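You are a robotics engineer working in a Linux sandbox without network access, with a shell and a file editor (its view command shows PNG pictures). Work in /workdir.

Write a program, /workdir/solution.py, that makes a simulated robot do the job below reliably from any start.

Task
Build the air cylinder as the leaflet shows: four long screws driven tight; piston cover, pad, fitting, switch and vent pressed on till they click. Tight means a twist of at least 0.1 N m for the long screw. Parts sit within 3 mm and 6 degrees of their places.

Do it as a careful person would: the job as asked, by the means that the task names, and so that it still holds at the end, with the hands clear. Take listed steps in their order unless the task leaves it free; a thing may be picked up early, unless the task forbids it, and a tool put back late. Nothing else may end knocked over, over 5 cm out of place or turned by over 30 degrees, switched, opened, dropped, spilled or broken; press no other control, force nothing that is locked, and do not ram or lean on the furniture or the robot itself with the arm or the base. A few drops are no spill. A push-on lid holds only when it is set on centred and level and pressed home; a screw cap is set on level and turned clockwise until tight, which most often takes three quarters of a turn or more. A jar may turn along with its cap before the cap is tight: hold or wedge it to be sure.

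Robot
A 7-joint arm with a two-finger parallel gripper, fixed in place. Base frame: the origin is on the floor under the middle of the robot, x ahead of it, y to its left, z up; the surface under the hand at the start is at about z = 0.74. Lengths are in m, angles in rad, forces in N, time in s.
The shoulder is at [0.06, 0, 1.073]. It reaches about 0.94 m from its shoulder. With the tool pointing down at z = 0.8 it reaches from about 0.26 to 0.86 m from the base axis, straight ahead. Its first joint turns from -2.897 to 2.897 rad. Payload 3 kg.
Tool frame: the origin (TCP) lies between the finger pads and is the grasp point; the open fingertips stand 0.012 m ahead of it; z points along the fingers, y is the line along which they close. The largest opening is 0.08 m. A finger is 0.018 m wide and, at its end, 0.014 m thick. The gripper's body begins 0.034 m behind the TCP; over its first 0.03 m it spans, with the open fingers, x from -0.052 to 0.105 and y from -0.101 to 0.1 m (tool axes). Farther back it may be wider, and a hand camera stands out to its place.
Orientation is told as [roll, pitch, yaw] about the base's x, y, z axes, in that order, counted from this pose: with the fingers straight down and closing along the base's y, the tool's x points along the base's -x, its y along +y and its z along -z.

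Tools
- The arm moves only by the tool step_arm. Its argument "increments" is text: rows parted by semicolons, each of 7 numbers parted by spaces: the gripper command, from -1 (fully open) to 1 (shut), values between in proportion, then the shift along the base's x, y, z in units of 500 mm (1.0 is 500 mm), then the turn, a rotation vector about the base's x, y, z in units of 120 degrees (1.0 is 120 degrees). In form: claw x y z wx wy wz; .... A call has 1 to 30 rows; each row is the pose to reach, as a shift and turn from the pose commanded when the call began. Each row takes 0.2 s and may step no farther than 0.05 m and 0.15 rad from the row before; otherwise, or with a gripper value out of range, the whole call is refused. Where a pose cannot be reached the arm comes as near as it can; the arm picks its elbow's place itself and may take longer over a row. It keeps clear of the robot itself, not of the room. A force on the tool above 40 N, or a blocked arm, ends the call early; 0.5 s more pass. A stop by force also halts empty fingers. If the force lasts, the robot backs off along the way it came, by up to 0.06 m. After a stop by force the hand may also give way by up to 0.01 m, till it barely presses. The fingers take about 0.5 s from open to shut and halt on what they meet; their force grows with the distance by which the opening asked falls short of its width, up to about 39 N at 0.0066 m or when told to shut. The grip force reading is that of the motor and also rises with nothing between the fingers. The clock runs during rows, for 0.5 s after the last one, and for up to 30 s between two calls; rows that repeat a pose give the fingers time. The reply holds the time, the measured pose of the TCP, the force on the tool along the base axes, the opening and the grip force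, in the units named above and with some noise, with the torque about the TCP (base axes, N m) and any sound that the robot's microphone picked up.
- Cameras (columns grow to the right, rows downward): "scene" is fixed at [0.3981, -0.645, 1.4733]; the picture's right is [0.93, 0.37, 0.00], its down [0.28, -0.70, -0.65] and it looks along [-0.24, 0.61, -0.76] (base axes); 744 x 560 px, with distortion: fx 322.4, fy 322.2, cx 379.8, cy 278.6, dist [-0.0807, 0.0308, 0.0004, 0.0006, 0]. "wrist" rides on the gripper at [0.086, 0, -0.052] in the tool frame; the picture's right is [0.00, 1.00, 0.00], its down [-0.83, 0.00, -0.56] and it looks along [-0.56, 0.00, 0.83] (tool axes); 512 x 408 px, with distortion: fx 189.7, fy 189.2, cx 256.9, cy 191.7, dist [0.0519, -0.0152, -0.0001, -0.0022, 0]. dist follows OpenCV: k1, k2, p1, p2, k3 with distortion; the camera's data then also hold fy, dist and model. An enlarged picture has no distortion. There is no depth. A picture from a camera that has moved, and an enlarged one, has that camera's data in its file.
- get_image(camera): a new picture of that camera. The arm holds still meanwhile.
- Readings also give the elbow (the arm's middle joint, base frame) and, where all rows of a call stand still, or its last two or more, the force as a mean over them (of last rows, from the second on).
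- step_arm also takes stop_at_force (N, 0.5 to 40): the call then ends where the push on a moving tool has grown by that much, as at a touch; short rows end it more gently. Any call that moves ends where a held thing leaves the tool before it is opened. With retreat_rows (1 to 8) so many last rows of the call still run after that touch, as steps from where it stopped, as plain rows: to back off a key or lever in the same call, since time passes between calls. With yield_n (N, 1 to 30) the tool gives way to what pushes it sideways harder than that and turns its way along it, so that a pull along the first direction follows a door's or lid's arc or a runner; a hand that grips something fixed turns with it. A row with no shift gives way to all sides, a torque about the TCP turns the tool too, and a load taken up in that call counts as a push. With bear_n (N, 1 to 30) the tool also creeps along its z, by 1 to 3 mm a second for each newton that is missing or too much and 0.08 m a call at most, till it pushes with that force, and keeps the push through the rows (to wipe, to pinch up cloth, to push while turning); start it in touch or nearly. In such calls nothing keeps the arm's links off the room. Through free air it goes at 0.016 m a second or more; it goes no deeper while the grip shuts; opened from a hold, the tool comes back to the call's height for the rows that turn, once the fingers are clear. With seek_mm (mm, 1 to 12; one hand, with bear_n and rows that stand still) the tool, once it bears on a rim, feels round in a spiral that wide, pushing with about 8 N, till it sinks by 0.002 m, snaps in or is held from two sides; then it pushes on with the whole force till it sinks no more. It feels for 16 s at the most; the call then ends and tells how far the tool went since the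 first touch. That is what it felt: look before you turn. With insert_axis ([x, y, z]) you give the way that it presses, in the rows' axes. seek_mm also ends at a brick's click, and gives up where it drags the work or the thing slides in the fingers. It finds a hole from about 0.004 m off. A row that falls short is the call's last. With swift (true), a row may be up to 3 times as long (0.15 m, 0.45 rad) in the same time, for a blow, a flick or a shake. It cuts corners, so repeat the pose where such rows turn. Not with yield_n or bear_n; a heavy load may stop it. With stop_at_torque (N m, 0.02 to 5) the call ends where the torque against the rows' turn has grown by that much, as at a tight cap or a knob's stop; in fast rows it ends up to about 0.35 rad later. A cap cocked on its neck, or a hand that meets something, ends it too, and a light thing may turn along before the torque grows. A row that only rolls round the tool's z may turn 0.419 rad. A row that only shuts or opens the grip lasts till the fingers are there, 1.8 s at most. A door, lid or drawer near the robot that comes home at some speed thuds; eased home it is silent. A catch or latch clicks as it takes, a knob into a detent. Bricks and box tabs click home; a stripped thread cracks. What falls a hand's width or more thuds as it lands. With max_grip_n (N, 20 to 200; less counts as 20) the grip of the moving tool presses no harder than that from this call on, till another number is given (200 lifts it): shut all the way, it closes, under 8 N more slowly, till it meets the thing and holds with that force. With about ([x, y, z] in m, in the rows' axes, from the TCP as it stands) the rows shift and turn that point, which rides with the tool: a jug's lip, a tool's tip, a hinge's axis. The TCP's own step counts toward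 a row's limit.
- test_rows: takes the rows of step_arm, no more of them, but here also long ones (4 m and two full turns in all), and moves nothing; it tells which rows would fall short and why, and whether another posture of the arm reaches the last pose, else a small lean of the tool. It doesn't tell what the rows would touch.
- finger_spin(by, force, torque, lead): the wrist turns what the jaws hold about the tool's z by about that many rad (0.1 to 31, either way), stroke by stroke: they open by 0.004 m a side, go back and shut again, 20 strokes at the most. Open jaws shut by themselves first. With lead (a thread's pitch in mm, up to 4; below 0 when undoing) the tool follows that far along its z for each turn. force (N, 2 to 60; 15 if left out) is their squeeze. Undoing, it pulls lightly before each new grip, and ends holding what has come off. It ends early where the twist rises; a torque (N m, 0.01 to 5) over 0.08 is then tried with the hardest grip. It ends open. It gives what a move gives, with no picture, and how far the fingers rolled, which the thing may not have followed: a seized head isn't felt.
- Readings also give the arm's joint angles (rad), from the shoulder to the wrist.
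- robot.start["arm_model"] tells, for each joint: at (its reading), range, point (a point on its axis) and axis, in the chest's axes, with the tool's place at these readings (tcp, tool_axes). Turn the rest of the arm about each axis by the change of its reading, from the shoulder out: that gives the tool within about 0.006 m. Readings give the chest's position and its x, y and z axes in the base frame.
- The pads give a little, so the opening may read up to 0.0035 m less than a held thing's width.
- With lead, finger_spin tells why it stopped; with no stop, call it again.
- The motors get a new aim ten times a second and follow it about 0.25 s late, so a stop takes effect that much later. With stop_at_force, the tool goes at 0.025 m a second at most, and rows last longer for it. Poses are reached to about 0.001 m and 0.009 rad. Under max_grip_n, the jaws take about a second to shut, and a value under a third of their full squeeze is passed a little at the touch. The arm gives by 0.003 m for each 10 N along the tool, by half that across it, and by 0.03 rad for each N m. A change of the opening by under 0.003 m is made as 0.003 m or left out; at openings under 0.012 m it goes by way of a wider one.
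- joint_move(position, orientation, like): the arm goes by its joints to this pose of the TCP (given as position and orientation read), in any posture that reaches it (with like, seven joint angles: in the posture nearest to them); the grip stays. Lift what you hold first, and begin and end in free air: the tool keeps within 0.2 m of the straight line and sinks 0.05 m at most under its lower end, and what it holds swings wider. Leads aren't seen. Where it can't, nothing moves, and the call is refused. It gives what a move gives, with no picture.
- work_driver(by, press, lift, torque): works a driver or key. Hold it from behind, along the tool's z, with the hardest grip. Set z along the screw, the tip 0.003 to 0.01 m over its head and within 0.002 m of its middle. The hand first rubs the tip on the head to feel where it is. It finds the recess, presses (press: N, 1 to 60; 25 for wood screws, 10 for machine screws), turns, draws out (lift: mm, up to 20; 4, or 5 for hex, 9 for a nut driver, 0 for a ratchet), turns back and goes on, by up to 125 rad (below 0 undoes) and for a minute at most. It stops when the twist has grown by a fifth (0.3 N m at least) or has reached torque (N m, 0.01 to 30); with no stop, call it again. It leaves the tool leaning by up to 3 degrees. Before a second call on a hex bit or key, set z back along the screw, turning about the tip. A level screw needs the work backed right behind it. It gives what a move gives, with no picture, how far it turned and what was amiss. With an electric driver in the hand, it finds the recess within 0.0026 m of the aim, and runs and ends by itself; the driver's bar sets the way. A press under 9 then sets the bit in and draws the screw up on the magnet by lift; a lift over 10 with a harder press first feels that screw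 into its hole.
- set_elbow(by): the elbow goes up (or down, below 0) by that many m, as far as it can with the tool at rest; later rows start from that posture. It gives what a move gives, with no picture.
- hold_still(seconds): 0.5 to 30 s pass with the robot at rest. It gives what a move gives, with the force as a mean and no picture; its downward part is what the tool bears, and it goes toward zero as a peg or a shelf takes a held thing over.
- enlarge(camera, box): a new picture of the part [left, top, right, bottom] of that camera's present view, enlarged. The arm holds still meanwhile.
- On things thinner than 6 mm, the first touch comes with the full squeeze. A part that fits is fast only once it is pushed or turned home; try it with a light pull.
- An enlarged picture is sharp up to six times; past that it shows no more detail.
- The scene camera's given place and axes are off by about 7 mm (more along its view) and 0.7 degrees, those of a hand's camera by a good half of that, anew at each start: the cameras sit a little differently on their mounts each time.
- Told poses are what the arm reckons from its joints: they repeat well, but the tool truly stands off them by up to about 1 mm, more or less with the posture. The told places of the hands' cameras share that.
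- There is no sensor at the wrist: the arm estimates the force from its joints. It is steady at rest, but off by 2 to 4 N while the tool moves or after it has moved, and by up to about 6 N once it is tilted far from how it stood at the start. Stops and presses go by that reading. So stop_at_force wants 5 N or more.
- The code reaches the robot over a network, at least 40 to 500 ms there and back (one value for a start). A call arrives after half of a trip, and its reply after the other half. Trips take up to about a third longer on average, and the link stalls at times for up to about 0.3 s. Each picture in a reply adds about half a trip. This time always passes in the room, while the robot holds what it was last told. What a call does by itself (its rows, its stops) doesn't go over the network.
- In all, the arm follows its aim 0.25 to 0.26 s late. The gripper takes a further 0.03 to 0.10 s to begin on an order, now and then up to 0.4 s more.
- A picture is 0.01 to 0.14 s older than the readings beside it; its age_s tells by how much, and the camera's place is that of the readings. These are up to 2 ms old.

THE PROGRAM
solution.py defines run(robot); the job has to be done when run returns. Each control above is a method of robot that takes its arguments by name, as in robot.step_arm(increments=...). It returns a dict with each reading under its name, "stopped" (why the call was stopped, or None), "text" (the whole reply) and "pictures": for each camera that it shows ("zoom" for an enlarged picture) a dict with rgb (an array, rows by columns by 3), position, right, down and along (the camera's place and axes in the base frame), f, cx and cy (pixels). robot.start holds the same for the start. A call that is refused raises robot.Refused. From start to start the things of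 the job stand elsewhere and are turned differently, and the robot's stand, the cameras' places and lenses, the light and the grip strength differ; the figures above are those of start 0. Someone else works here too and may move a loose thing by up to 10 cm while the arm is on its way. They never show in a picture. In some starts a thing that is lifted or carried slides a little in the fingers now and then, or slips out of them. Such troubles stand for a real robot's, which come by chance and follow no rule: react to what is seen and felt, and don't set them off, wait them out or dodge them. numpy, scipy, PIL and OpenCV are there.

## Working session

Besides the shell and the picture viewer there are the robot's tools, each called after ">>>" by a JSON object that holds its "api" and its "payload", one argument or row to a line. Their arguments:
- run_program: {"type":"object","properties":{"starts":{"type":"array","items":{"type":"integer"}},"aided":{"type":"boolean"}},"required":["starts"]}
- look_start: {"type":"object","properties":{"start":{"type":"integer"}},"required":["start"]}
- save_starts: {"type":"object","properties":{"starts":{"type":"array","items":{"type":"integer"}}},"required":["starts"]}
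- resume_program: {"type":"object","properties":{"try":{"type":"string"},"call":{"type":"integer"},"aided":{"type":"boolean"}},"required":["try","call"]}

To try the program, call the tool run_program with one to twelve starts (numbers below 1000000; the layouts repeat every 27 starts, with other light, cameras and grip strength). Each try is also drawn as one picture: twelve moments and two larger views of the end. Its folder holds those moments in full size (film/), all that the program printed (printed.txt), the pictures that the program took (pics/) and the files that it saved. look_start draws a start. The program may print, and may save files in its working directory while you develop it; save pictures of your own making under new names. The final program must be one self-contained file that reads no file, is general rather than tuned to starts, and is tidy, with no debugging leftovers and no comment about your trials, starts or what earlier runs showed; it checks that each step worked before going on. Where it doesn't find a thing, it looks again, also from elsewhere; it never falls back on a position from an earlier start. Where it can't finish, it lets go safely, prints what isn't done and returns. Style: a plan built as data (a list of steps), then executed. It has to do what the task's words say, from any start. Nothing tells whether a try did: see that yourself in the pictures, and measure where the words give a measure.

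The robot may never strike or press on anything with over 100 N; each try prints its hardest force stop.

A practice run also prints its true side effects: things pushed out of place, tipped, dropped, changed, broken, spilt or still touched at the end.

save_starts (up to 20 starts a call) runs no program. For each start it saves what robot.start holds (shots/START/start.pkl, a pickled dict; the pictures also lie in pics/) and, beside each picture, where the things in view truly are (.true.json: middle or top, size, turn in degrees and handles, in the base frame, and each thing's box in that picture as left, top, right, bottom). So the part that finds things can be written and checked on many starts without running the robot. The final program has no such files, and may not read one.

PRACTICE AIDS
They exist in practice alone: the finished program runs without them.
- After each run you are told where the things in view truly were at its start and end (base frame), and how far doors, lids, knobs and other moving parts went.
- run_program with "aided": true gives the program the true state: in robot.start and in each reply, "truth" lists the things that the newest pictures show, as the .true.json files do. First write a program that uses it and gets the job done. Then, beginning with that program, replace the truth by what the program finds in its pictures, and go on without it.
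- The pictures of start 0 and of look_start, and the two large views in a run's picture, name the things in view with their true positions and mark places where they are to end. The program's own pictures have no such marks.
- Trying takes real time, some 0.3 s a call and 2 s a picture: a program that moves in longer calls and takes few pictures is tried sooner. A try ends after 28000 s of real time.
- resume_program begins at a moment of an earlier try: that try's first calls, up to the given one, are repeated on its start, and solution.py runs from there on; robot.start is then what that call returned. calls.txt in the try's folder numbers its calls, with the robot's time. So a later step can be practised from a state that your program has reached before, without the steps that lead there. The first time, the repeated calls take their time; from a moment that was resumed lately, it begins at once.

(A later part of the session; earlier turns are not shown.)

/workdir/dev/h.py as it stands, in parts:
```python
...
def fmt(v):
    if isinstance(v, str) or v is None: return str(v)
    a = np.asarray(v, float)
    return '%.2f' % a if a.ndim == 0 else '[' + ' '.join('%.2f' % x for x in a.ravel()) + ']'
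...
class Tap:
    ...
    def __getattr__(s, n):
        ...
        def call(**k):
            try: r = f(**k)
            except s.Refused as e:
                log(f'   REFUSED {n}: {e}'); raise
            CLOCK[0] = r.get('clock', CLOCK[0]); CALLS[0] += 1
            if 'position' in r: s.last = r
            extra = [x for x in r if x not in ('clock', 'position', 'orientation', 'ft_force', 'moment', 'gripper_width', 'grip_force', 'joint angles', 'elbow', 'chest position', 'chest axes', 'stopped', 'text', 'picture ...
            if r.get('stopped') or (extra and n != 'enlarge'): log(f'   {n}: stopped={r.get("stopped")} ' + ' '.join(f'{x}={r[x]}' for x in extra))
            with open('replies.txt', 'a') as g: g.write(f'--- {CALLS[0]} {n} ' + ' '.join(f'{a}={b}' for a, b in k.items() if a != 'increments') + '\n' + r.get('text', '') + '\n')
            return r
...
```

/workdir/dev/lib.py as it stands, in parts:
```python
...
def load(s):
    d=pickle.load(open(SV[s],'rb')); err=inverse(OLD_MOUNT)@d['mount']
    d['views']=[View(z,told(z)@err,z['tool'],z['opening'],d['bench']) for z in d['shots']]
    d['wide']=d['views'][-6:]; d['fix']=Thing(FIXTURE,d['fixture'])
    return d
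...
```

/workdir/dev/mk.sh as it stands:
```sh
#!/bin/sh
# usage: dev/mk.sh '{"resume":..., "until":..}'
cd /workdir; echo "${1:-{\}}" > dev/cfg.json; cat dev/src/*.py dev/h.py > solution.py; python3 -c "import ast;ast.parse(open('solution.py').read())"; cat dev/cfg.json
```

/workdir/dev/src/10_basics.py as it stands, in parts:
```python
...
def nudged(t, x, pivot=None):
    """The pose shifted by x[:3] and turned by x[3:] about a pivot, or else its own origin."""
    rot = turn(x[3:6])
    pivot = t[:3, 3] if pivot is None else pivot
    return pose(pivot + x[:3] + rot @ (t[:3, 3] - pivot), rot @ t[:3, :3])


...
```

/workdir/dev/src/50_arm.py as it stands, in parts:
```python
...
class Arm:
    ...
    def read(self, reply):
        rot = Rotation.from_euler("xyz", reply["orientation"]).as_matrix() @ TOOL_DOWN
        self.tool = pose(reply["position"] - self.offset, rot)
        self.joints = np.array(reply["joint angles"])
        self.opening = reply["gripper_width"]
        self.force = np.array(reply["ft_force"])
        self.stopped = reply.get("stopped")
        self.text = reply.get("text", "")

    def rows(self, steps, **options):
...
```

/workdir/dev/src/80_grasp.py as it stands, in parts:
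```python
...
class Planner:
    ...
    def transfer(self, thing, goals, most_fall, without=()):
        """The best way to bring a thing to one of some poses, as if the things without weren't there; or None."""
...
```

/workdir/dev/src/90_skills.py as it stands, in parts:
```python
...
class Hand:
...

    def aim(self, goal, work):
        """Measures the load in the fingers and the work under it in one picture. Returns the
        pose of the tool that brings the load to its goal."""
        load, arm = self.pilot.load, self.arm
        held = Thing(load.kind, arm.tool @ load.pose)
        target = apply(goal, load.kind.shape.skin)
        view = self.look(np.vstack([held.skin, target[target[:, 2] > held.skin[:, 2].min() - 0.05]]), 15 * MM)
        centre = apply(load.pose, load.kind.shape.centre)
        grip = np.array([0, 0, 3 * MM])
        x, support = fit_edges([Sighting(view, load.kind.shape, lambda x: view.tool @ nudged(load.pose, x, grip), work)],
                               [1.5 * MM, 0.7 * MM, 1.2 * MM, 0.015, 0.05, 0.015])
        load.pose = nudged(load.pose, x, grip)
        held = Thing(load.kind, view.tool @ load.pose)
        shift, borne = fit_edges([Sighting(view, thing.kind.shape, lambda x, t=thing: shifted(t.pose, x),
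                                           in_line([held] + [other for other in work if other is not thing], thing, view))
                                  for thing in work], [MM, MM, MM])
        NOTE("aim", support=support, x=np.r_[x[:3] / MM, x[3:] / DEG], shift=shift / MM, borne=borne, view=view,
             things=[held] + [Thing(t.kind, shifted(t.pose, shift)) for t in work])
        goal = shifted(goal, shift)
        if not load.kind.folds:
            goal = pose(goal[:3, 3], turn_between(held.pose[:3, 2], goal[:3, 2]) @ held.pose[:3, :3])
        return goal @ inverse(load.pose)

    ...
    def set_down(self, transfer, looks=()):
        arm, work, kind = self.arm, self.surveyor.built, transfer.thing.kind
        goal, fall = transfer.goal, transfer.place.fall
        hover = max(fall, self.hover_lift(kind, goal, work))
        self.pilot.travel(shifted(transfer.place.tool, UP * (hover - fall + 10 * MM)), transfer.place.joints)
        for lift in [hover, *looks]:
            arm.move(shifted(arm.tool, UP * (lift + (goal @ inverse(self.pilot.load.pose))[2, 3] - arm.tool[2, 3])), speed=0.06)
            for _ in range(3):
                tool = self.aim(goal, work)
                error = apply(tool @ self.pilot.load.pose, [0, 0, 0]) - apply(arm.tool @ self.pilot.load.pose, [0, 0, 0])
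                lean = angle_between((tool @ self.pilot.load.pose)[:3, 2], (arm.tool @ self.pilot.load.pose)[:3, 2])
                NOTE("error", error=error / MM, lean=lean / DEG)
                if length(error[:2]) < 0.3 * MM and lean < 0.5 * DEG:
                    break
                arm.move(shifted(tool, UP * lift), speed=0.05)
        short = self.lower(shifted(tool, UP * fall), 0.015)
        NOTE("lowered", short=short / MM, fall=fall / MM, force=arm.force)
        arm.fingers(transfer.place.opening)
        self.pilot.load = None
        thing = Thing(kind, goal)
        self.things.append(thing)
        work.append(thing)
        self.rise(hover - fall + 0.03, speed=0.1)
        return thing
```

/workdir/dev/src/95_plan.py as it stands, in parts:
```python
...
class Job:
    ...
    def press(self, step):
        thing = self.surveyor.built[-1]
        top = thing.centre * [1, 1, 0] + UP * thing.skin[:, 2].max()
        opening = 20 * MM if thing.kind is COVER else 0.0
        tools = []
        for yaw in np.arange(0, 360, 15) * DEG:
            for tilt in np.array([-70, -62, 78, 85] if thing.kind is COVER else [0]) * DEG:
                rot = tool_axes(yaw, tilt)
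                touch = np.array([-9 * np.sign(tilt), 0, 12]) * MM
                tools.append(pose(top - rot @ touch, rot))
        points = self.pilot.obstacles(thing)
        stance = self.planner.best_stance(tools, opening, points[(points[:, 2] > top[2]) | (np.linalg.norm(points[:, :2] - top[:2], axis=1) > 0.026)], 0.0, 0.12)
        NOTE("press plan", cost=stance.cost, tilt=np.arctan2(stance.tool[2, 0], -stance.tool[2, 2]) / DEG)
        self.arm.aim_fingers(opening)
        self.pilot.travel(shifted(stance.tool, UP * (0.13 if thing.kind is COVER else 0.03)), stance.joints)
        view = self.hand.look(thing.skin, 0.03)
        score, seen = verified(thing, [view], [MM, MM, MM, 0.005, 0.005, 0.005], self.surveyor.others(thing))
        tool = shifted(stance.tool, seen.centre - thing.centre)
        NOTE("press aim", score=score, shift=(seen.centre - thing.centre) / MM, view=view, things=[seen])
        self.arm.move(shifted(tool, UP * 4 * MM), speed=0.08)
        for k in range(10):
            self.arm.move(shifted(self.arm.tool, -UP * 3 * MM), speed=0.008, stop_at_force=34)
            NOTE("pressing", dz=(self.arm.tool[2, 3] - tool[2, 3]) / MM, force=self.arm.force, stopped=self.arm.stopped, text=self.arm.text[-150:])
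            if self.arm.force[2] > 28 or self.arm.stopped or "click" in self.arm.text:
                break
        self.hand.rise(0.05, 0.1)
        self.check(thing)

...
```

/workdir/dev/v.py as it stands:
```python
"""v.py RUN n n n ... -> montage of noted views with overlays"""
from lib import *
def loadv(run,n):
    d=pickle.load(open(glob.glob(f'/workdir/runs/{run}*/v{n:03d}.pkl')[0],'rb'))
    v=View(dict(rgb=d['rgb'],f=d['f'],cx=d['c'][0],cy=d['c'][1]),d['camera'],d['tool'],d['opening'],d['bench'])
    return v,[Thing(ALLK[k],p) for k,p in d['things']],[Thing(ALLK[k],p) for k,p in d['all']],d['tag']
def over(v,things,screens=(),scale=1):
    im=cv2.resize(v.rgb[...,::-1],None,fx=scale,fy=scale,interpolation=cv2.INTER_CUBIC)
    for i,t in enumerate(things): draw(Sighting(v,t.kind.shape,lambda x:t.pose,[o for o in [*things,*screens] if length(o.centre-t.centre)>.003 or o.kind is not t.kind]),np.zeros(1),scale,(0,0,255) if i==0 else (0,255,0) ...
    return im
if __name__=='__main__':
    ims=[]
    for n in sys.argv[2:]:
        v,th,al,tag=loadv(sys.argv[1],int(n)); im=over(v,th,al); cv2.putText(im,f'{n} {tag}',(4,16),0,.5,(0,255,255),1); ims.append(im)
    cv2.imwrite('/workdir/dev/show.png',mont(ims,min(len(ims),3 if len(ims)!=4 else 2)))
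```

```bash
cd /workdir; grep -v "  confirm" runs/018_start13/log.txt | cut -c1-260; grep "  confirm" runs/018_start13/log.txt | cut -c1-100 | head -30
```

```text
  28.3 found: fixture, switch rack, switch, cap holder, leaflet, leaflet, screw rack, long screw, long screw, long screw, long screw, gasket holder, gasket, driver rack, electric driver, hand driver, seal, seal, piston cover, magnet, bumper, wiper, rod, vent, 
  28.3 == STATE 0 call 22: put the gasket in its place
  28.3 plan gasket cost=[0.76 1.62] fall=3.50 tilt=[0.02 0.00]
  61.2    step_arm: stopped=None joints allow a turn about the tool's z of=[2.094, -5.236]
  61.2 take gasket score=0.51 shift=[0.30 0.28 -0.74] tilt=0.35 #1
  62.3    step_arm: stopped=None joints allow a turn about the tool's z of=[2.094, -5.236]
  63.9    step_arm: stopped=None joints allow a turn about the tool's z of=[2.094, -5.236]
  65.5    step_arm: stopped=None mean force=[0.23, 0.5, 2.53] joints allow a turn about the tool's z of=[2.094, -5.236]
  65.5 grip short=-0.35 opening=48.40 width=50.00
  66.9    step_arm: stopped=None joints allow a turn about the tool's z of=[2.094, -5.236]
  66.9 lifted opening=48.40 force=[0.00 0.60 2.00]
  68.2    step_arm: stopped=None joints allow a turn about the tool's z of=[1.222, -5.236]
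  72.3    step_arm: stopped=None joints allow a turn about the tool's z of=[3.316, -3.665]
  73.2    step_arm: stopped=None joints allow a turn about the tool's z of=[3.316, -3.665]
  73.2 aim support=0.44 x=[-0.18 -0.29 -0.52 0.35 -0.31 0.01] shift=[0.01 0.20 0.53] borne=0.49 #2
  73.2 error error=[0.03 0.37 -17.14] lean=0.67
  74.3    step_arm: stopped=None joints allow a turn about the tool's z of=[3.316, -3.665]
  74.3 aim support=0.40 x=[0.11 -0.25 -0.41 0.67 -0.92 0.01] shift=[0.28 0.09 0.43] borne=0.48 #3
  74.3 error error=[-0.66 -0.33 -17.63] lean=1.07
  75.4    step_arm: stopped=None joints allow a turn about the tool's z of=[3.316, -3.665]
  75.4 aim support=0.45 x=[-0.09 0.25 0.39 -0.55 0.90 -0.01] shift=[0.18 0.32 0.54] borne=0.48 #4
  75.4 error error=[0.92 0.61 -15.93] lean=1.30
  76.6    step_arm: stopped=None joints allow a turn about the tool's z of=[3.316, -3.665]
  78.3    step_arm: stopped=stopped in row 5: the force on the tool changed by as much as was asked; the commanded pose now lies on the row's line, as far along as the tool got joints allow a turn about the tool's z of=[3.316, -3.665] stopped in row 5=the forc
  78.3 lowered short=3.33 fall=3.50 force=[1.00 1.40 2.40]
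  79.3    step_arm: stopped=None mean force=[0.95, 1.33, 2.29] joints allow a turn about the tool's z of=[3.316, -3.665]
  80.6    step_arm: stopped=None joints allow a turn about the tool's z of=[3.316, -3.665]
  80.6 check gasket score=0.40 at=[-0.03 0.45 33.95] lean=0.18 #5
  80.6 == STATE 1 call 44: put the fitting in its place
  80.6 plan fitting cost=[3.33 1.60] fall=5.56 tilt=[-20.83 70.00]
  82.6    step_arm: stopped=None joints allow a turn about the tool's z of=[2.793, -3.142]
  87.5    step_arm: stopped=None joints allow a turn about the tool's z of=[1.571, -5.411]
  87.5 take fitting score=0.20 shift=[-0.59 -0.45 0.21] tilt=0.19 #6
  88.8    step_arm: stopped=None joints allow a turn about the tool's z of=[1.571, -5.411]
  90.4    step_arm: stopped=None joints allow a turn about the tool's z of=[1.571, -5.411]
  91.4    step_arm: stopped=None mean force=[-1.51, -0.83, 3.16] joints allow a turn about the tool's z of=[1.571, -5.411]
  91.4 grip short=0.19 opening=13.50 width=15.00
  92.8    step_arm: stopped=None joints allow a turn about the tool's z of=[1.571, -5.411]
  92.8 lifted opening=13.50 force=[-1.60 0.90 1.50]
  94.3    step_arm: stopped=None joints allow a turn about the tool's z of=[1.571, -5.061]
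 100.9    step_arm: stopped=None joints allow a turn about the tool's z of=[3.316, -4.538]
 101.7    step_arm: stopped=None joints allow a turn about the tool's z of=[3.316, -4.538]
 101.7 aim support=0.50 x=[1.17 -0.39 -1.08 0.04 1.48 -0.14] shift=[-0.89 0.51 -0.00] borne=0.52 #7
 101.7 error error=[-0.63 -0.98 -19.78] lean=1.38
 102.8    step_arm: stopped=None joints allow a turn about the tool's z of=[3.316, -4.538]
 102.8 aim support=0.44 x=[-0.33 -0.00 0.97 -0.06 4.87 -0.13] shift=[-0.69 0.47 -0.01] borne=0.46 #8
 102.8 error error=[-1.62 -1.73 -19.28] lean=4.81
 103.9    step_arm: stopped=None joints allow a turn about the tool's z of=[3.142, -4.712]
 103.9 aim support=0.47 x=[-0.14 0.00 0.10 -0.02 0.12 -0.04] shift=[-0.89 0.68 0.33] borne=0.43 #9
 103.9 error error=[-0.31 0.12 -18.05] lean=0.27
 105.1    step_arm: stopped=None joints allow a turn about the tool's z of=[3.142, -4.712]
 106.7    step_arm: stopped=None joints allow a turn about the tool's z of=[3.142, -4.712]
 106.7 lowered short=-0.57 fall=5.56 force=[0.50 1.80 6.90]
 107.7    step_arm: stopped=None mean force=[-1.27, 1.3, 7.52] joints allow a turn about the tool's z of=[3.142, -4.712]
 109.0    step_arm: stopped=None joints allow a turn about the tool's z of=[2.967, -4.887]
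 109.0 check fitting score=0.27 at=[52.20 0.05 23.72] lean=0.91 #10
 109.0 == STATE 2 call 68: press the fitting home
 109.0 press plan cost=0.00 tilt=0.00
 110.5    step_arm: stopped=None joints allow a turn about the tool's z of=[1.571, -4.189]
 115.6    step_arm: stopped=None joints allow a turn about the tool's z of=[2.618, -4.363]
 115.6 press aim score=0.25 shift=[0.27 0.01 0.09] #11
 116.9    step_arm: stopped=None joints allow a turn about the tool's z of=[2.618, -4.363]
 118.0    step_arm: stopped=None joints allow a turn about the tool's z of=[2.618, -4.363]
 118.0 pressing dz=2.01 force=[-0.80 1.00 1.40] stopped=None text=ow a turn about the tool's z of: [2.618, -4.363]
chest position: [0.0002, 0.0, 1.0729]
chest axes: [[1.0, 0.0, 0.0], [0.0, 1.0, 0.0], [0.0, 0.0, 1.0]]
 119.0    step_arm: stopped=None joints allow a turn about the tool's z of=[2.618, -4.363]
 119.0 pressing dz=-0.29 force=[-0.90 0.90 5.10] stopped=None text=rn about the tool's z of: [2.618, -4.363]
chest position: [0.0001, 0.0, 1.0729]
chest axes: [[1.0, 0.0, 0.0001], [0.0, 1.0, 0.0], [-0.0001, 0.0, 1.0]]
 120.0    step_arm: stopped=None joints allow a turn about the tool's z of=[2.618, -4.363]
 120.0 pressing dz=-0.39 force=[-2.50 0.40 11.50] stopped=None text=the tool's z of: [2.618, -4.363]
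chest position: [-0.0, -0.0001, 1.0729]
chest axes: [[1.0, 0.0, 0.0002], [0.0, 1.0, 0.0001], [-0.0002, -0.0001, 1.0]]
 121.1    step_arm: stopped=None joints allow a turn about the tool's z of=[2.618, -4.363]
 121.1 pressing dz=-0.49 force=[-4.80 0.00 17.00] stopped=None text= tool's z of: [2.618, -4.363]
chest position: [-0.0002, -0.0001, 1.0729]
chest axes: [[1.0, 0.0, 0.0004], [0.0, 1.0, 0.0001], [-0.0004, -0.0001, 1.0]]
 122.1    step_arm: stopped=None joints allow a turn about the tool's z of=[2.618, -4.363]
 122.1 pressing dz=-0.59 force=[-4.90 -0.60 23.20] stopped=None text= tool's z of: [2.618, -4.363]
chest position: [-0.0003, -0.0002, 1.0729]
chest axes: [[1.0, 0.0, 0.0005], [0.0, 1.0, 0.0002], [-0.0005, -0.0002, 1.0]]
 123.1    step_arm: stopped=None joints allow a turn about the tool's z of=[2.618, -4.363] heard=snap
 123.1 pressing dz=-1.39 force=[-11.80 -3.70 29.30] stopped=None text=f: [2.618, -4.363]
chest position: [-0.0008, -0.0003, 1.073]
chest axes: [[1.0, 0.0, 0.0007], [0.0, 1.0, 0.0003], [-0.0007, -0.0003, 1.0]]
heard: snap
 124.3    step_arm: stopped=None joints allow a turn about the tool's z of=[2.618, -4.363]
 124.3 check fitting score=0.27 at=[52.16 0.24 23.52] lean=1.20 #12
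 124.3 == STATE 3 call 81: put the switch in its place
 124.3 plan switch cost=[0.00 0.00] fall=0.00 tilt=[-0.05 0.00]
 126.0    step_arm: stopped=None joints allow a turn about the tool's z of=[2.094, -3.84]
 130.3    step_arm: stopped=None joints allow a turn about the tool's z of=[4.014, -2.967]
 130.3 take switch score=0.48 shift=[-0.21 0.58 -0.26] tilt=0.72 #13
 131.4    step_arm: stopped=None joints allow a turn about the tool's z of=[4.014, -2.967]
 133.0    step_arm: stopped=None joints allow a turn about the tool's z of=[4.014, -2.967]
 134.1    step_arm: stopped=None mean force=[0.51, 1.95, 0.49] joints allow a turn about the tool's z of=[4.014, -2.967]
 134.1 grip short=-0.16 opening=15.50 width=16.00
 135.5    step_arm: stopped=None joints allow a turn about the tool's z of=[4.014, -2.967]
 135.5 lifted opening=15.50 force=[-0.70 0.00 -0.10]
 136.9    step_arm: stopped=None joints allow a turn about the tool's z of=[3.491, -2.269]
 139.8    step_arm: stopped=None joints allow a turn about the tool's z of=[4.538, -2.443]
 140.7    step_arm: stopped=None joints allow a turn about the tool's z of=[4.538, -2.443]
 140.7 aim support=0.56 x=[-1.26 -0.40 -1.07 -0.17 1.37 -0.06] shift=[0.13 0.39 -0.11] borne=0.68 #14
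 140.7 error error=[0.31 -0.45 -22.28] lean=1.32
 141.8    step_arm: stopped=None joints allow a turn about the tool's z of=[4.538, -2.443]
 141.8 aim support=0.58 x=[-0.10 -0.02 0.06 -0.05 0.12 -0.04] shift=[0.07 0.29 -0.16] borne=0.69 #15
 141.8 error error=[-0.09 0.43 -20.87] lean=0.32
 142.9    step_arm: stopped=None joints allow a turn about the tool's z of=[4.538, -2.443]
 142.9 aim support=0.59 x=[-0.05 0.00 0.04 -0.02 0.02 -0.03] shift=[0.10 0.27 -0.11] borne=0.68 #16
 142.9 error error=[0.22 -0.36 -20.98] lean=0.36
 144.0    step_arm: stopped=None joints allow a turn about the tool's z of=[4.538, -2.443]
 146.0    step_arm: stopped=stopped in row 7: the force on the tool changed by as much as was asked; the commanded pose now lies on the row's line, as far along as the tool got joints allow a turn about the tool's z of=[4.538, -2.443] stopped in row 7=the forc
 146.0 lowered short=8.85 fall=0.00 force=[-1.60 0.30 1.20]
 147.3    step_arm: stopped=None mean force=[-1.14, -0.1, 1.07] joints allow a turn about the tool's z of=[4.538, -2.443]
 148.6    step_arm: stopped=None joints allow a turn about the tool's z of=[4.538, -2.443]
 148.6 check switch score=0.29 at=[-49.48 0.16 21.39] lean=0.62 #17
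 148.6 == STATE 4 call 104: press the switch home
 148.6 press plan cost=0.00 tilt=0.00
 149.9    step_arm: stopped=None joints allow a turn about the tool's z of=[4.014, -1.745]
 155.1    step_arm: stopped=None joints allow a turn about the tool's z of=[2.269, -4.887]
 155.1 press aim score=0.24 shift=[-0.05 -0.15 -0.12] #18
 156.4    step_arm: stopped=None joints allow a turn about the tool's z of=[2.269, -4.887]
 157.4    step_arm: stopped=None joints allow a turn about the tool's z of=[2.269, -4.887]
 157.4 pressing dz=0.96 force=[-1.70 -0.80 1.70] stopped=None text= turn about the tool's z of: [2.269, -4.887]
chest position: [-0.0001, 0.0001, 1.0731]
chest axes: [[1.0, 0.0, 0.0], [0.0, 1.0, 0.0], [0.0, 0.0, 1.0]]
 158.5    step_arm: stopped=None joints allow a turn about the tool's z of=[2.269, -4.887]
 158.5 pressing dz=0.06 force=[-1.80 -1.20 5.50] stopped=None text=the tool's z of: [2.269, -4.887]
chest position: [-0.0002, -0.0, 1.0731]
chest axes: [[1.0, 0.0, 0.0001], [0.0, 1.0, 0.0001], [-0.0001, -0.0001, 1.0]]
 159.5    step_arm: stopped=None joints allow a turn about the tool's z of=[2.269, -4.887]
 159.5 pressing dz=-0.04 force=[-2.20 -0.50 11.20] stopped=None text=the tool's z of: [2.269, -4.887]
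chest position: [-0.0003, -0.0, 1.0731]
chest axes: [[1.0, 0.0, 0.0002], [0.0, 1.0, 0.0001], [-0.0002, -0.0001, 1.0]]
 160.5    step_arm: stopped=None joints allow a turn about the tool's z of=[2.269, -4.887]
 160.5 pressing dz=-0.24 force=[-2.70 -1.40 17.20] stopped=None text= tool's z of: [2.269, -4.887]
chest position: [-0.0004, -0.0001, 1.0731]
chest axes: [[1.0, 0.0, 0.0003], [0.0, 1.0, 0.0002], [-0.0003, -0.0002, 1.0]]
 161.5    step_arm: stopped=None joints allow a turn about the tool's z of=[2.269, -4.887] heard=snap
 161.5 pressing dz=-1.14 force=[-9.70 -3.70 23.20] stopped=None text=: [2.269, -4.887]
chest position: [-0.0008, -0.0002, 1.0729]
chest axes: [[1.0, 0.0, 0.0006], [0.0, 1.0, 0.0003], [-0.0006, -0.0003, 1.0]]
heard: snap
 162.6    step_arm: stopped=None joints allow a turn about the tool's z of=[2.269, -4.887]
 162.6 pressing dz=-1.24 force=[-12.30 -5.10 30.00] stopped=None text=e tool's z of: [2.269, -4.887]
chest position: [-0.001, -0.0003, 1.0729]
chest axes: [[1.0, 0.0, 0.0008], [0.0, 1.0, 0.0004], [-0.0008, -0.0004, 1.0]]
 163.8    step_arm: stopped=None joints allow a turn about the tool's z of=[2.269, -4.887]
 163.8 check switch score=0.35 at=[-49.80 0.19 19.50] lean=0.59 #19
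 163.8 == STATE 5 call 117: put the rod in its place
 163.8 plan rod cost=[0.11 0.10] fall=0.00 tilt=[0.06 -0.00]
 165.3    step_arm: stopped=None joints allow a turn about the tool's z of=[1.571, -4.189]
 168.6    step_arm: stopped=None joints allow a turn about the tool's z of=[0.873, -4.887]
 168.6 take rod score=0.38 shift=[0.01 -0.33 -0.66] tilt=0.32 #20
 169.8    step_arm: stopped=None joints allow a turn about the tool's z of=[0.873, -5.585]
 171.4    step_arm: stopped=None joints allow a turn about the tool's z of=[0.873, -5.585]
 172.5    step_arm: stopped=None mean force=[-1.5, 0.25, 0.92] joints allow a turn about the tool's z of=[0.873, -5.585]
 172.5 grip short=0.44 opening=15.70 width=16.00
 173.9    step_arm: stopped=None joints allow a turn about the tool's z of=[0.873, -4.887]
 173.9 lifted opening=15.70 force=[-0.70 0.00 -3.20]
 175.3    step_arm: stopped=None joints allow a turn about the tool's z of=[0.698, -4.887]
 180.1    step_arm: stopped=None joints allow a turn about the tool's z of=[1.396, -4.887]
 180.9    step_arm: stopped=None joints allow a turn about the tool's z of=[1.396, -5.411]
 180.9 aim support=0.52 x=[0.23 -0.26 0.52 -0.27 0.30 0.00] shift=[0.01 0.21 0.11] borne=0.69 #21
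 180.9 error error=[0.53 1.25 -14.83] lean=0.33
 182.1    step_arm: stopped=None joints allow a turn about the tool's z of=[1.396, -5.061]
 182.1 aim support=0.54 x=[-0.83 -0.08 -1.20 -0.04 0.70 -0.00] shift=[-0.14 0.03 0.00] borne=0.69 #22
 182.1 error error=[1.45 -1.43 -16.37] lean=1.01
 183.3    step_arm: stopped=None joints allow a turn about the tool's z of=[1.396, -5.061]
 183.3 aim support=0.55 x=[-0.03 -0.04 -0.07 0.02 0.03 0.00] shift=[-0.06 0.22 0.10] borne=0.69 #23
 183.3 error error=[-0.27 -0.48 -14.87] lean=0.29
 184.5    step_arm: stopped=None joints allow a turn about the tool's z of=[1.396, -5.061]
 186.3    step_arm: stopped=None joints allow a turn about the tool's z of=[1.396, -5.061]
 186.3 lowered short=0.50 fall=0.00 force=[-1.60 1.20 0.90]
 187.3    step_arm: stopped=None mean force=[-0.9, 1.57, 0.81] joints allow a turn about the tool's z of=[1.396, -5.061]
 188.6    step_arm: stopped=None joints allow a turn about the tool's z of=[0.873, -4.887]
 188.6 check rod score=0.44 at=[0.36 0.07 35.45] lean=0.27 #24
 188.6 == STATE 6 call 140: put the seal in its place
 188.6 plan seal cost=[0.12 3.70] fall=110.97 tilt=[-0.00 0.00]
 191.1    step_arm: stopped=None joints allow a turn about the tool's z of=[0.873, -4.887]
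 193.5    step_arm: stopped=None joints allow a turn about the tool's z of=[0.698, -4.712]
 195.2    step_arm: stopped=None joints allow a turn about the tool's z of=[1.571, -5.585]
 195.2 take seal score=0.57 shift=[-0.47 0.34 0.03] tilt=0.20 #25
 196.4    step_arm: stopped=None joints allow a turn about the tool's z of=[1.571, -5.585]
 198.1    step_arm: stopped=None joints allow a turn about the tool's z of=[1.571, -5.585]
 199.7    step_arm: stopped=None mean force=[-0.51, -0.56, -0.39] joints allow a turn about the tool's z of=[1.571, -5.585]
 199.7 grip short=-0.50 opening=37.40 width=39.30
 201.1    step_arm: stopped=None joints allow a turn about the tool's z of=[1.571, -5.585]
 201.1 lifted opening=37.40 force=[-0.10 -0.10 1.40]
 202.6    step_arm: stopped=None joints allow a turn about the tool's z of=[0.698, -4.887]
 207.4    step_arm: stopped=None joints allow a turn about the tool's z of=[3.316, -2.618]
 208.3    step_arm: stopped=None joints allow a turn about the tool's z of=[3.316, -2.618]
 208.3 aim support=0.63 x=[-0.17 -0.36 -0.15 -0.19 0.05 0.01] shift=[0.78 -0.38 -0.46] borne=0.28 #26
 208.3 error error=[0.09 -0.12 -149.40] lean=0.40
 211.9    step_arm: stopped=None joints allow a turn about the tool's z of=[3.84, -2.618]
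 211.9 lowered short=-0.21 fall=110.97 force=[-1.40 2.80 1.50]
 212.9    step_arm: stopped=None mean force=[-1.28, 2.78, 1.63] joints allow a turn about the tool's z of=[3.84, -2.618]
 214.3    step_arm: stopped=None joints allow a turn about the tool's z of=[3.142, -2.618]
 214.3 check seal score=0.48 at=[0.11 0.35 49.68] lean=0.35 #27
 214.3 == STATE 7 call 159: end
  59.4   confirm gasket score=0.63 shift=[0.38 0.23 -0.01]
  59.4   confirm seal score=0.47 shift=[-0.10 0.73 0.01]
  85.8   confirm piston cover score=0.53 shift=[-0.46 -0.61 -0.01]
  85.8   confirm fitting score=0.24 shift=[-0.52 -0.22 -0.02]
 128.7   confirm switch score=0.55 shift=[0.10 0.56 -0.01]
 128.7   confirm vent score=0.34 shift=[-0.33 0.39 0.00]
 167.3   confirm seal score=0.47 shift=[0.31 0.07 0.00]
 167.3   confirm seal score=0.35 shift=[0.35 0.01 0.01]
 167.3   confirm piston cover score=0.51 shift=[-0.10 -0.19 -0.00]
 167.3   confirm bumper score=0.40 shift=[0.54 -0.11 0.01]
 167.3   confirm rod score=0.39 shift=[-0.15 -0.17 -0.01]
 167.3   confirm front cap score=0.35 shift=[0.72 -0.18 0.01]
 167.3   confirm spring score=0.47 shift=[1.25 1.29 0.01]
 193.5   confirm seal score=0.56 shift=[-0.48 0.37 0.00]
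 193.5   confirm vent score=0.32 shift=[-0.36 -0.05 -0.01]
```

```bash
cd /workdir; python3 dev/v.py 018 2 7 9 14 21 22
```

```text
(no output)
```

View /workdir/dev/show.png

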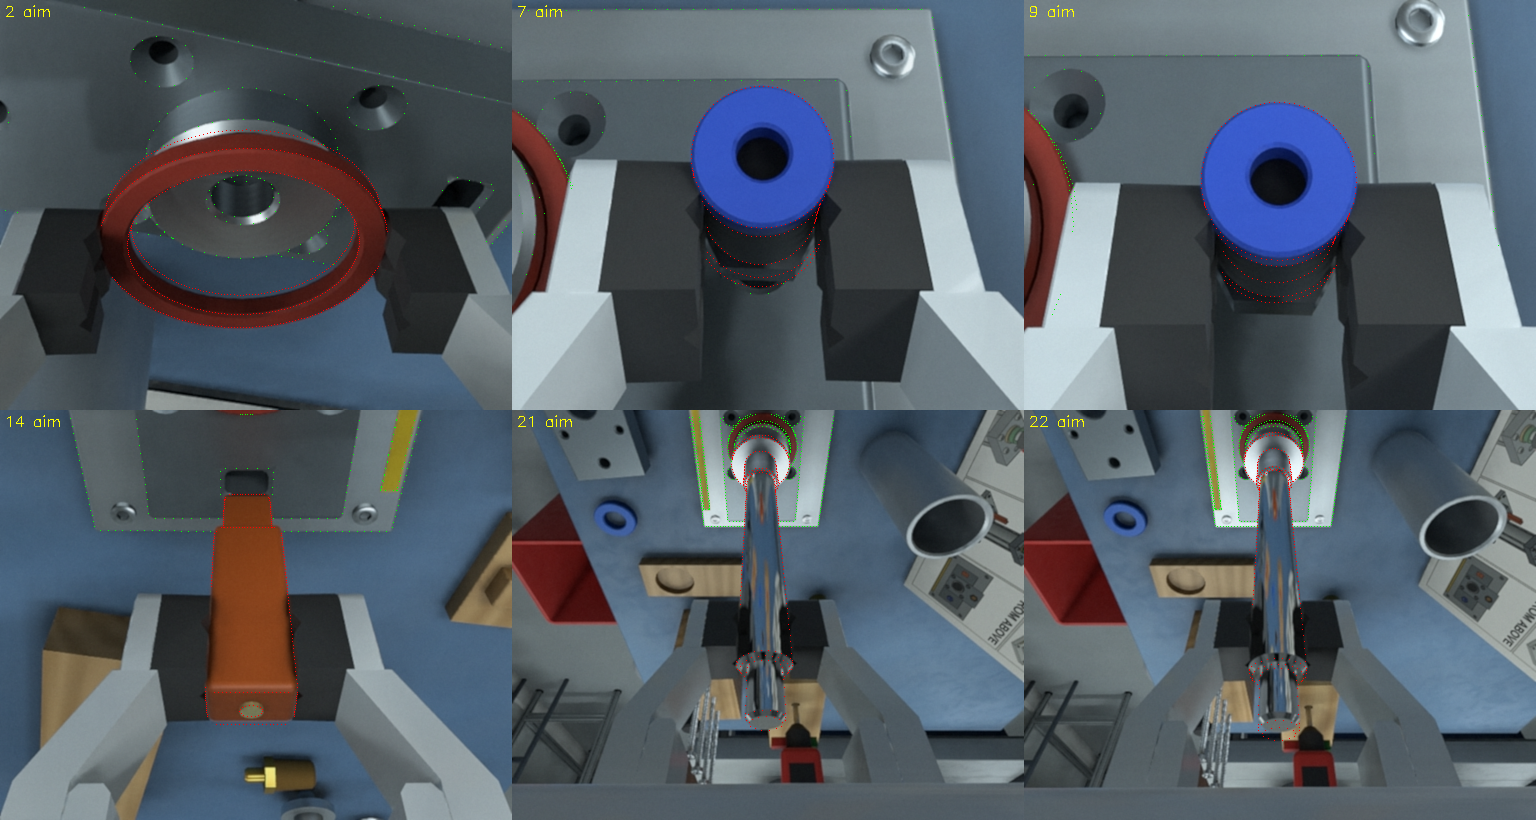

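```bash
cd /workdir; python3 - <<'EOF'
import pickle
d=pickle.load(open('runs/017_start13/sv.pkl','rb'))
for t in d['truth'][:3]: print(t)
print([t['name'] for t in d['truth']])
EOF
grep -A14 -e "--- 40 " runs/018_start13/replies.txt | cut -c1-250; grep -A16 -e "--- 99 " -e "--- 100 " runs/018_start13/replies.txt | cut -c1-300
```

```text
{'name': 'piston rod', 'centre': [0.293, 0.468, 0.818], 'size': [0.037, 0.037, 0.156], 'yaw': 32.0, 'tilt': 0, 'foot_top_z': [0.74, 0.895]}
{'name': 'piston seal', 'centre': [0.537, 0.091, 0.744], 'size': [0.039, 0.039, 0.008], 'yaw': 116.0, 'tilt': 0, 'foot_top_z': [0.74, 0.748]}
{'name': 'magnet ring', 'centre': [0.207, 0.54, 0.744], 'size': [0.037, 0.037, 0.008], 'yaw': 31.0, 'tilt': 0, 'foot_top_z': [0.74, 0.748]}
['piston rod', 'piston seal', 'magnet ring', 'piston seal', 'return spring', 'bumper ring', 'barrel gasket', 'cylinder barrel', 'front cap', 'rod bush', 'wiper ring', 'piston cover', 'stopper pad', 'air fitting', 'vent filter', 'piston switch']
--- 40 step_arm 
clock: 76.6
position: [0.5762, 0.2519, 0.8034]
orientation: [0.007, 0.004, 1.051]
ft_force: [-0.9, 0.2, 1.9]
moment: [0.02, 0.03, 0.0]
gripper_width: 0.0484
grip_force: 36.4
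joint angles: [0.45, 0.52, 0.002, 2.112, 0.007, 0.517, -0.604]
elbow: [0.2662, 0.1, 1.3059]
joints allow a turn about the tool's z of: [3.316, -3.665]
chest position: [0.0002, 0.0, 1.0729]
chest axes: [[1.0, 0.0, 0.0], [0.0, 1.0, 0.0], [0.0, 0.0, 1.0]]
--- 41 step_arm stop_at_force=8
clock: 78.3
--- 99 enlarge camera=wrist box=[155, 179, 369, 349]
2.43 times; it has an f, cx and cy of its own
--- 100 step_arm 
clock: 144.0
position: [0.542, 0.2849, 0.8271]
orientation: [0.001, -0.028, 2.354]
ft_force: [-0.5, 0.8, 0.4]
moment: [0.03, 0.14, 0.04]
gripper_width: 0.0155
grip_force: 35.8
joint angles: [0.513, 0.436, 0.017, 2.175, 0.04, 0.539, -1.861]
elbow: [0.241, 0.104, 1.324]
joints allow a turn about the tool's z of: [4.538, -2.443]
chest position: [-0.0001, 0.0001, 1.0731]
chest axes: [[1.0, 0.0, 0.0], [0.0, 1.0, 0.0], [0.0, 0.0, 1.0]]
--- 101 step_arm stop_at_force=8
clock: 146.0
position: [0.5417, 0.2856, 0.8148]
orientation: [-0.002, -0.021, 2.355]
```

```bash
cd /workdir; python3 - <<'EOF'
p='dev/h.py'; s=open(p).read()
s=s.replace("'pictures', 'truth')]","'pictures', 'truth', 'mean force') and not x.startswith(('joints allow', 'stopped in'))]")
s=s.replace("""stopped={r.get("stopped")} '""","""stopped={str(r.get("stopped"))[:60]} F={fmt(r.get("ft_force", 0))} '""")
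open(p,'w').write(s)
p='dev/src/50_arm.py'; s=open(p).read()
s=s.replace("""        self.text = reply.get("text", "")""","""        self.text = reply.get("text", "")
        self.heard = str(reply.get("heard", ""))""")
open(p,'w').write(s)
p='dev/src/90_skills.py'; s=open(p).read()
s=s.replace("""    def aim(self, goal, work):""","""    def aim(self, goal, work, hold):""")
s=s.replace("view.tool @ nudged(load.pose, x, grip)","view.tool @ nudged(hold, x, grip)").replace("load.pose = nudged(load.pose, x, grip)","load.pose = nudged(hold, x, grip)")
s=s.replace("self.aim(goal, work)","self.aim(goal, work, transfer.hold)").replace("0.015, 0.05, 0.015]","0.01, 0.02, 0.01]")
open(p,'w').write(s)
p='dev/src/95_plan.py'; s=open(p).read()
s=s.replace(""", stopped=self.arm.stopped, text=self.arm.text[-150:])""",")").replace('''self.arm.force[2] > 28 or self.arm.stopped or "click" in self.arm.text''','''self.arm.force[2] > 32 or self.arm.stopped or self.arm.heard''')
open(p,'w').write(s)
EOF
dev/mk.sh '{"resume":"/workdir/runs/018_start13/state07.pkl","until":19}'; tail -3 runs/018_start13/calls.txt
```

```text
{"resume":"/workdir/runs/018_start13/state07.pkl","until":19}
157 212.9 s step_arm
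158 214.3 s step_arm
159 214.4 s enlarge
```

>>> {"api": "resume_program", "payload": {
  "try": "018_start13",
  "call": 159
}}

```text
start 13: the program ran to its end; ended at 577 s after 259 calls; force stops 0; side effects: none; picture: runs/019_start13/film.png
truly, at the start (base frame, m): piston rod middle [0.293, 0.468, 0.818], turned 32.0 degrees; piston seal middle [0.537, 0.091, 0.744], turned 116.0 degrees; magnet ring middle [0.207, 0.54, 0.744], turned 31.0 degrees; piston seal middle [0.385, 0.362, 0.744], turned 58.0 degrees; return spring middle [0.219, 0.468, 0.76], turned -128.0 degrees; bumper ring middle [0.254, 0.377, 0.744], turned 121.0 degrees; barrel gasket middle [0.395, 0.246, 0.758], turned -55.0 degrees; cylinder barrel middle [0.67, 0.311, 0.79], turned -172.0 degrees; front cap middle [0.477, 0.171, 0.752], turned -130.0 degrees; rod bush middle [0.774, 0.151, 0.751], turned -40.0 degrees; wiper ring middle [0.84, -0.138, 0.744], turned 92.0 degrees; piston cover middle [0.363, 0.65, 0.744], turned -148.0 degrees; stopper pad middle [0.867, -0.214, 0.751], turned 110.0 degrees; air fitting middle [0.32, 0.594, 0.748], turned -167.0 degrees; vent filter middle [0.344, 0.448, 0.748], turned -139.0 degrees; piston switch middle [0.489, 0.425, 0.775], turned -58.0 degrees
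truly, at the end (base frame, m): piston rod middle [0.576, 0.251, 0.852], turned -6.0 degrees; return spring middle [0.576, 0.25, 0.841], turned -94.0 degrees; bumper ring middle [0.577, 0.251, 0.865], turned 106.0 degrees; barrel gasket middle [0.576, 0.251, 0.776], turned 16.0 degrees; cylinder barrel middle [0.576, 0.251, 0.828], turned -83.0 degrees; front cap middle [0.587, 0.262, 0.884], turned -45.0 degrees; rod bush middle [0.774, 0.151, 0.751], turned -40.0 degrees; wiper ring middle [0.84, -0.138, 0.744], turned 92.0 degrees; stopper pad middle [0.867, -0.214, 0.751], turned 110.0 degrees; air fitting middle [0.613, 0.214, 0.781], turned -136.0 degrees; vent filter middle [0.344, 0.448, 0.748], turned -139.0 degrees; piston switch middle [0.541, 0.286, 0.787], turned -45.0 degrees; long screw middle [0.576, 0.281, 0.839], turned 60.0 degrees; long screw middle [0.547, 0.251, 0.839], turned -32.0 degrees; long screw middle [0.576, 0.221, 0.839], turned 32.0 degrees; long screw middle [0.606, 0.251, 0.839], turned -104.0 degrees
real 536 s
```

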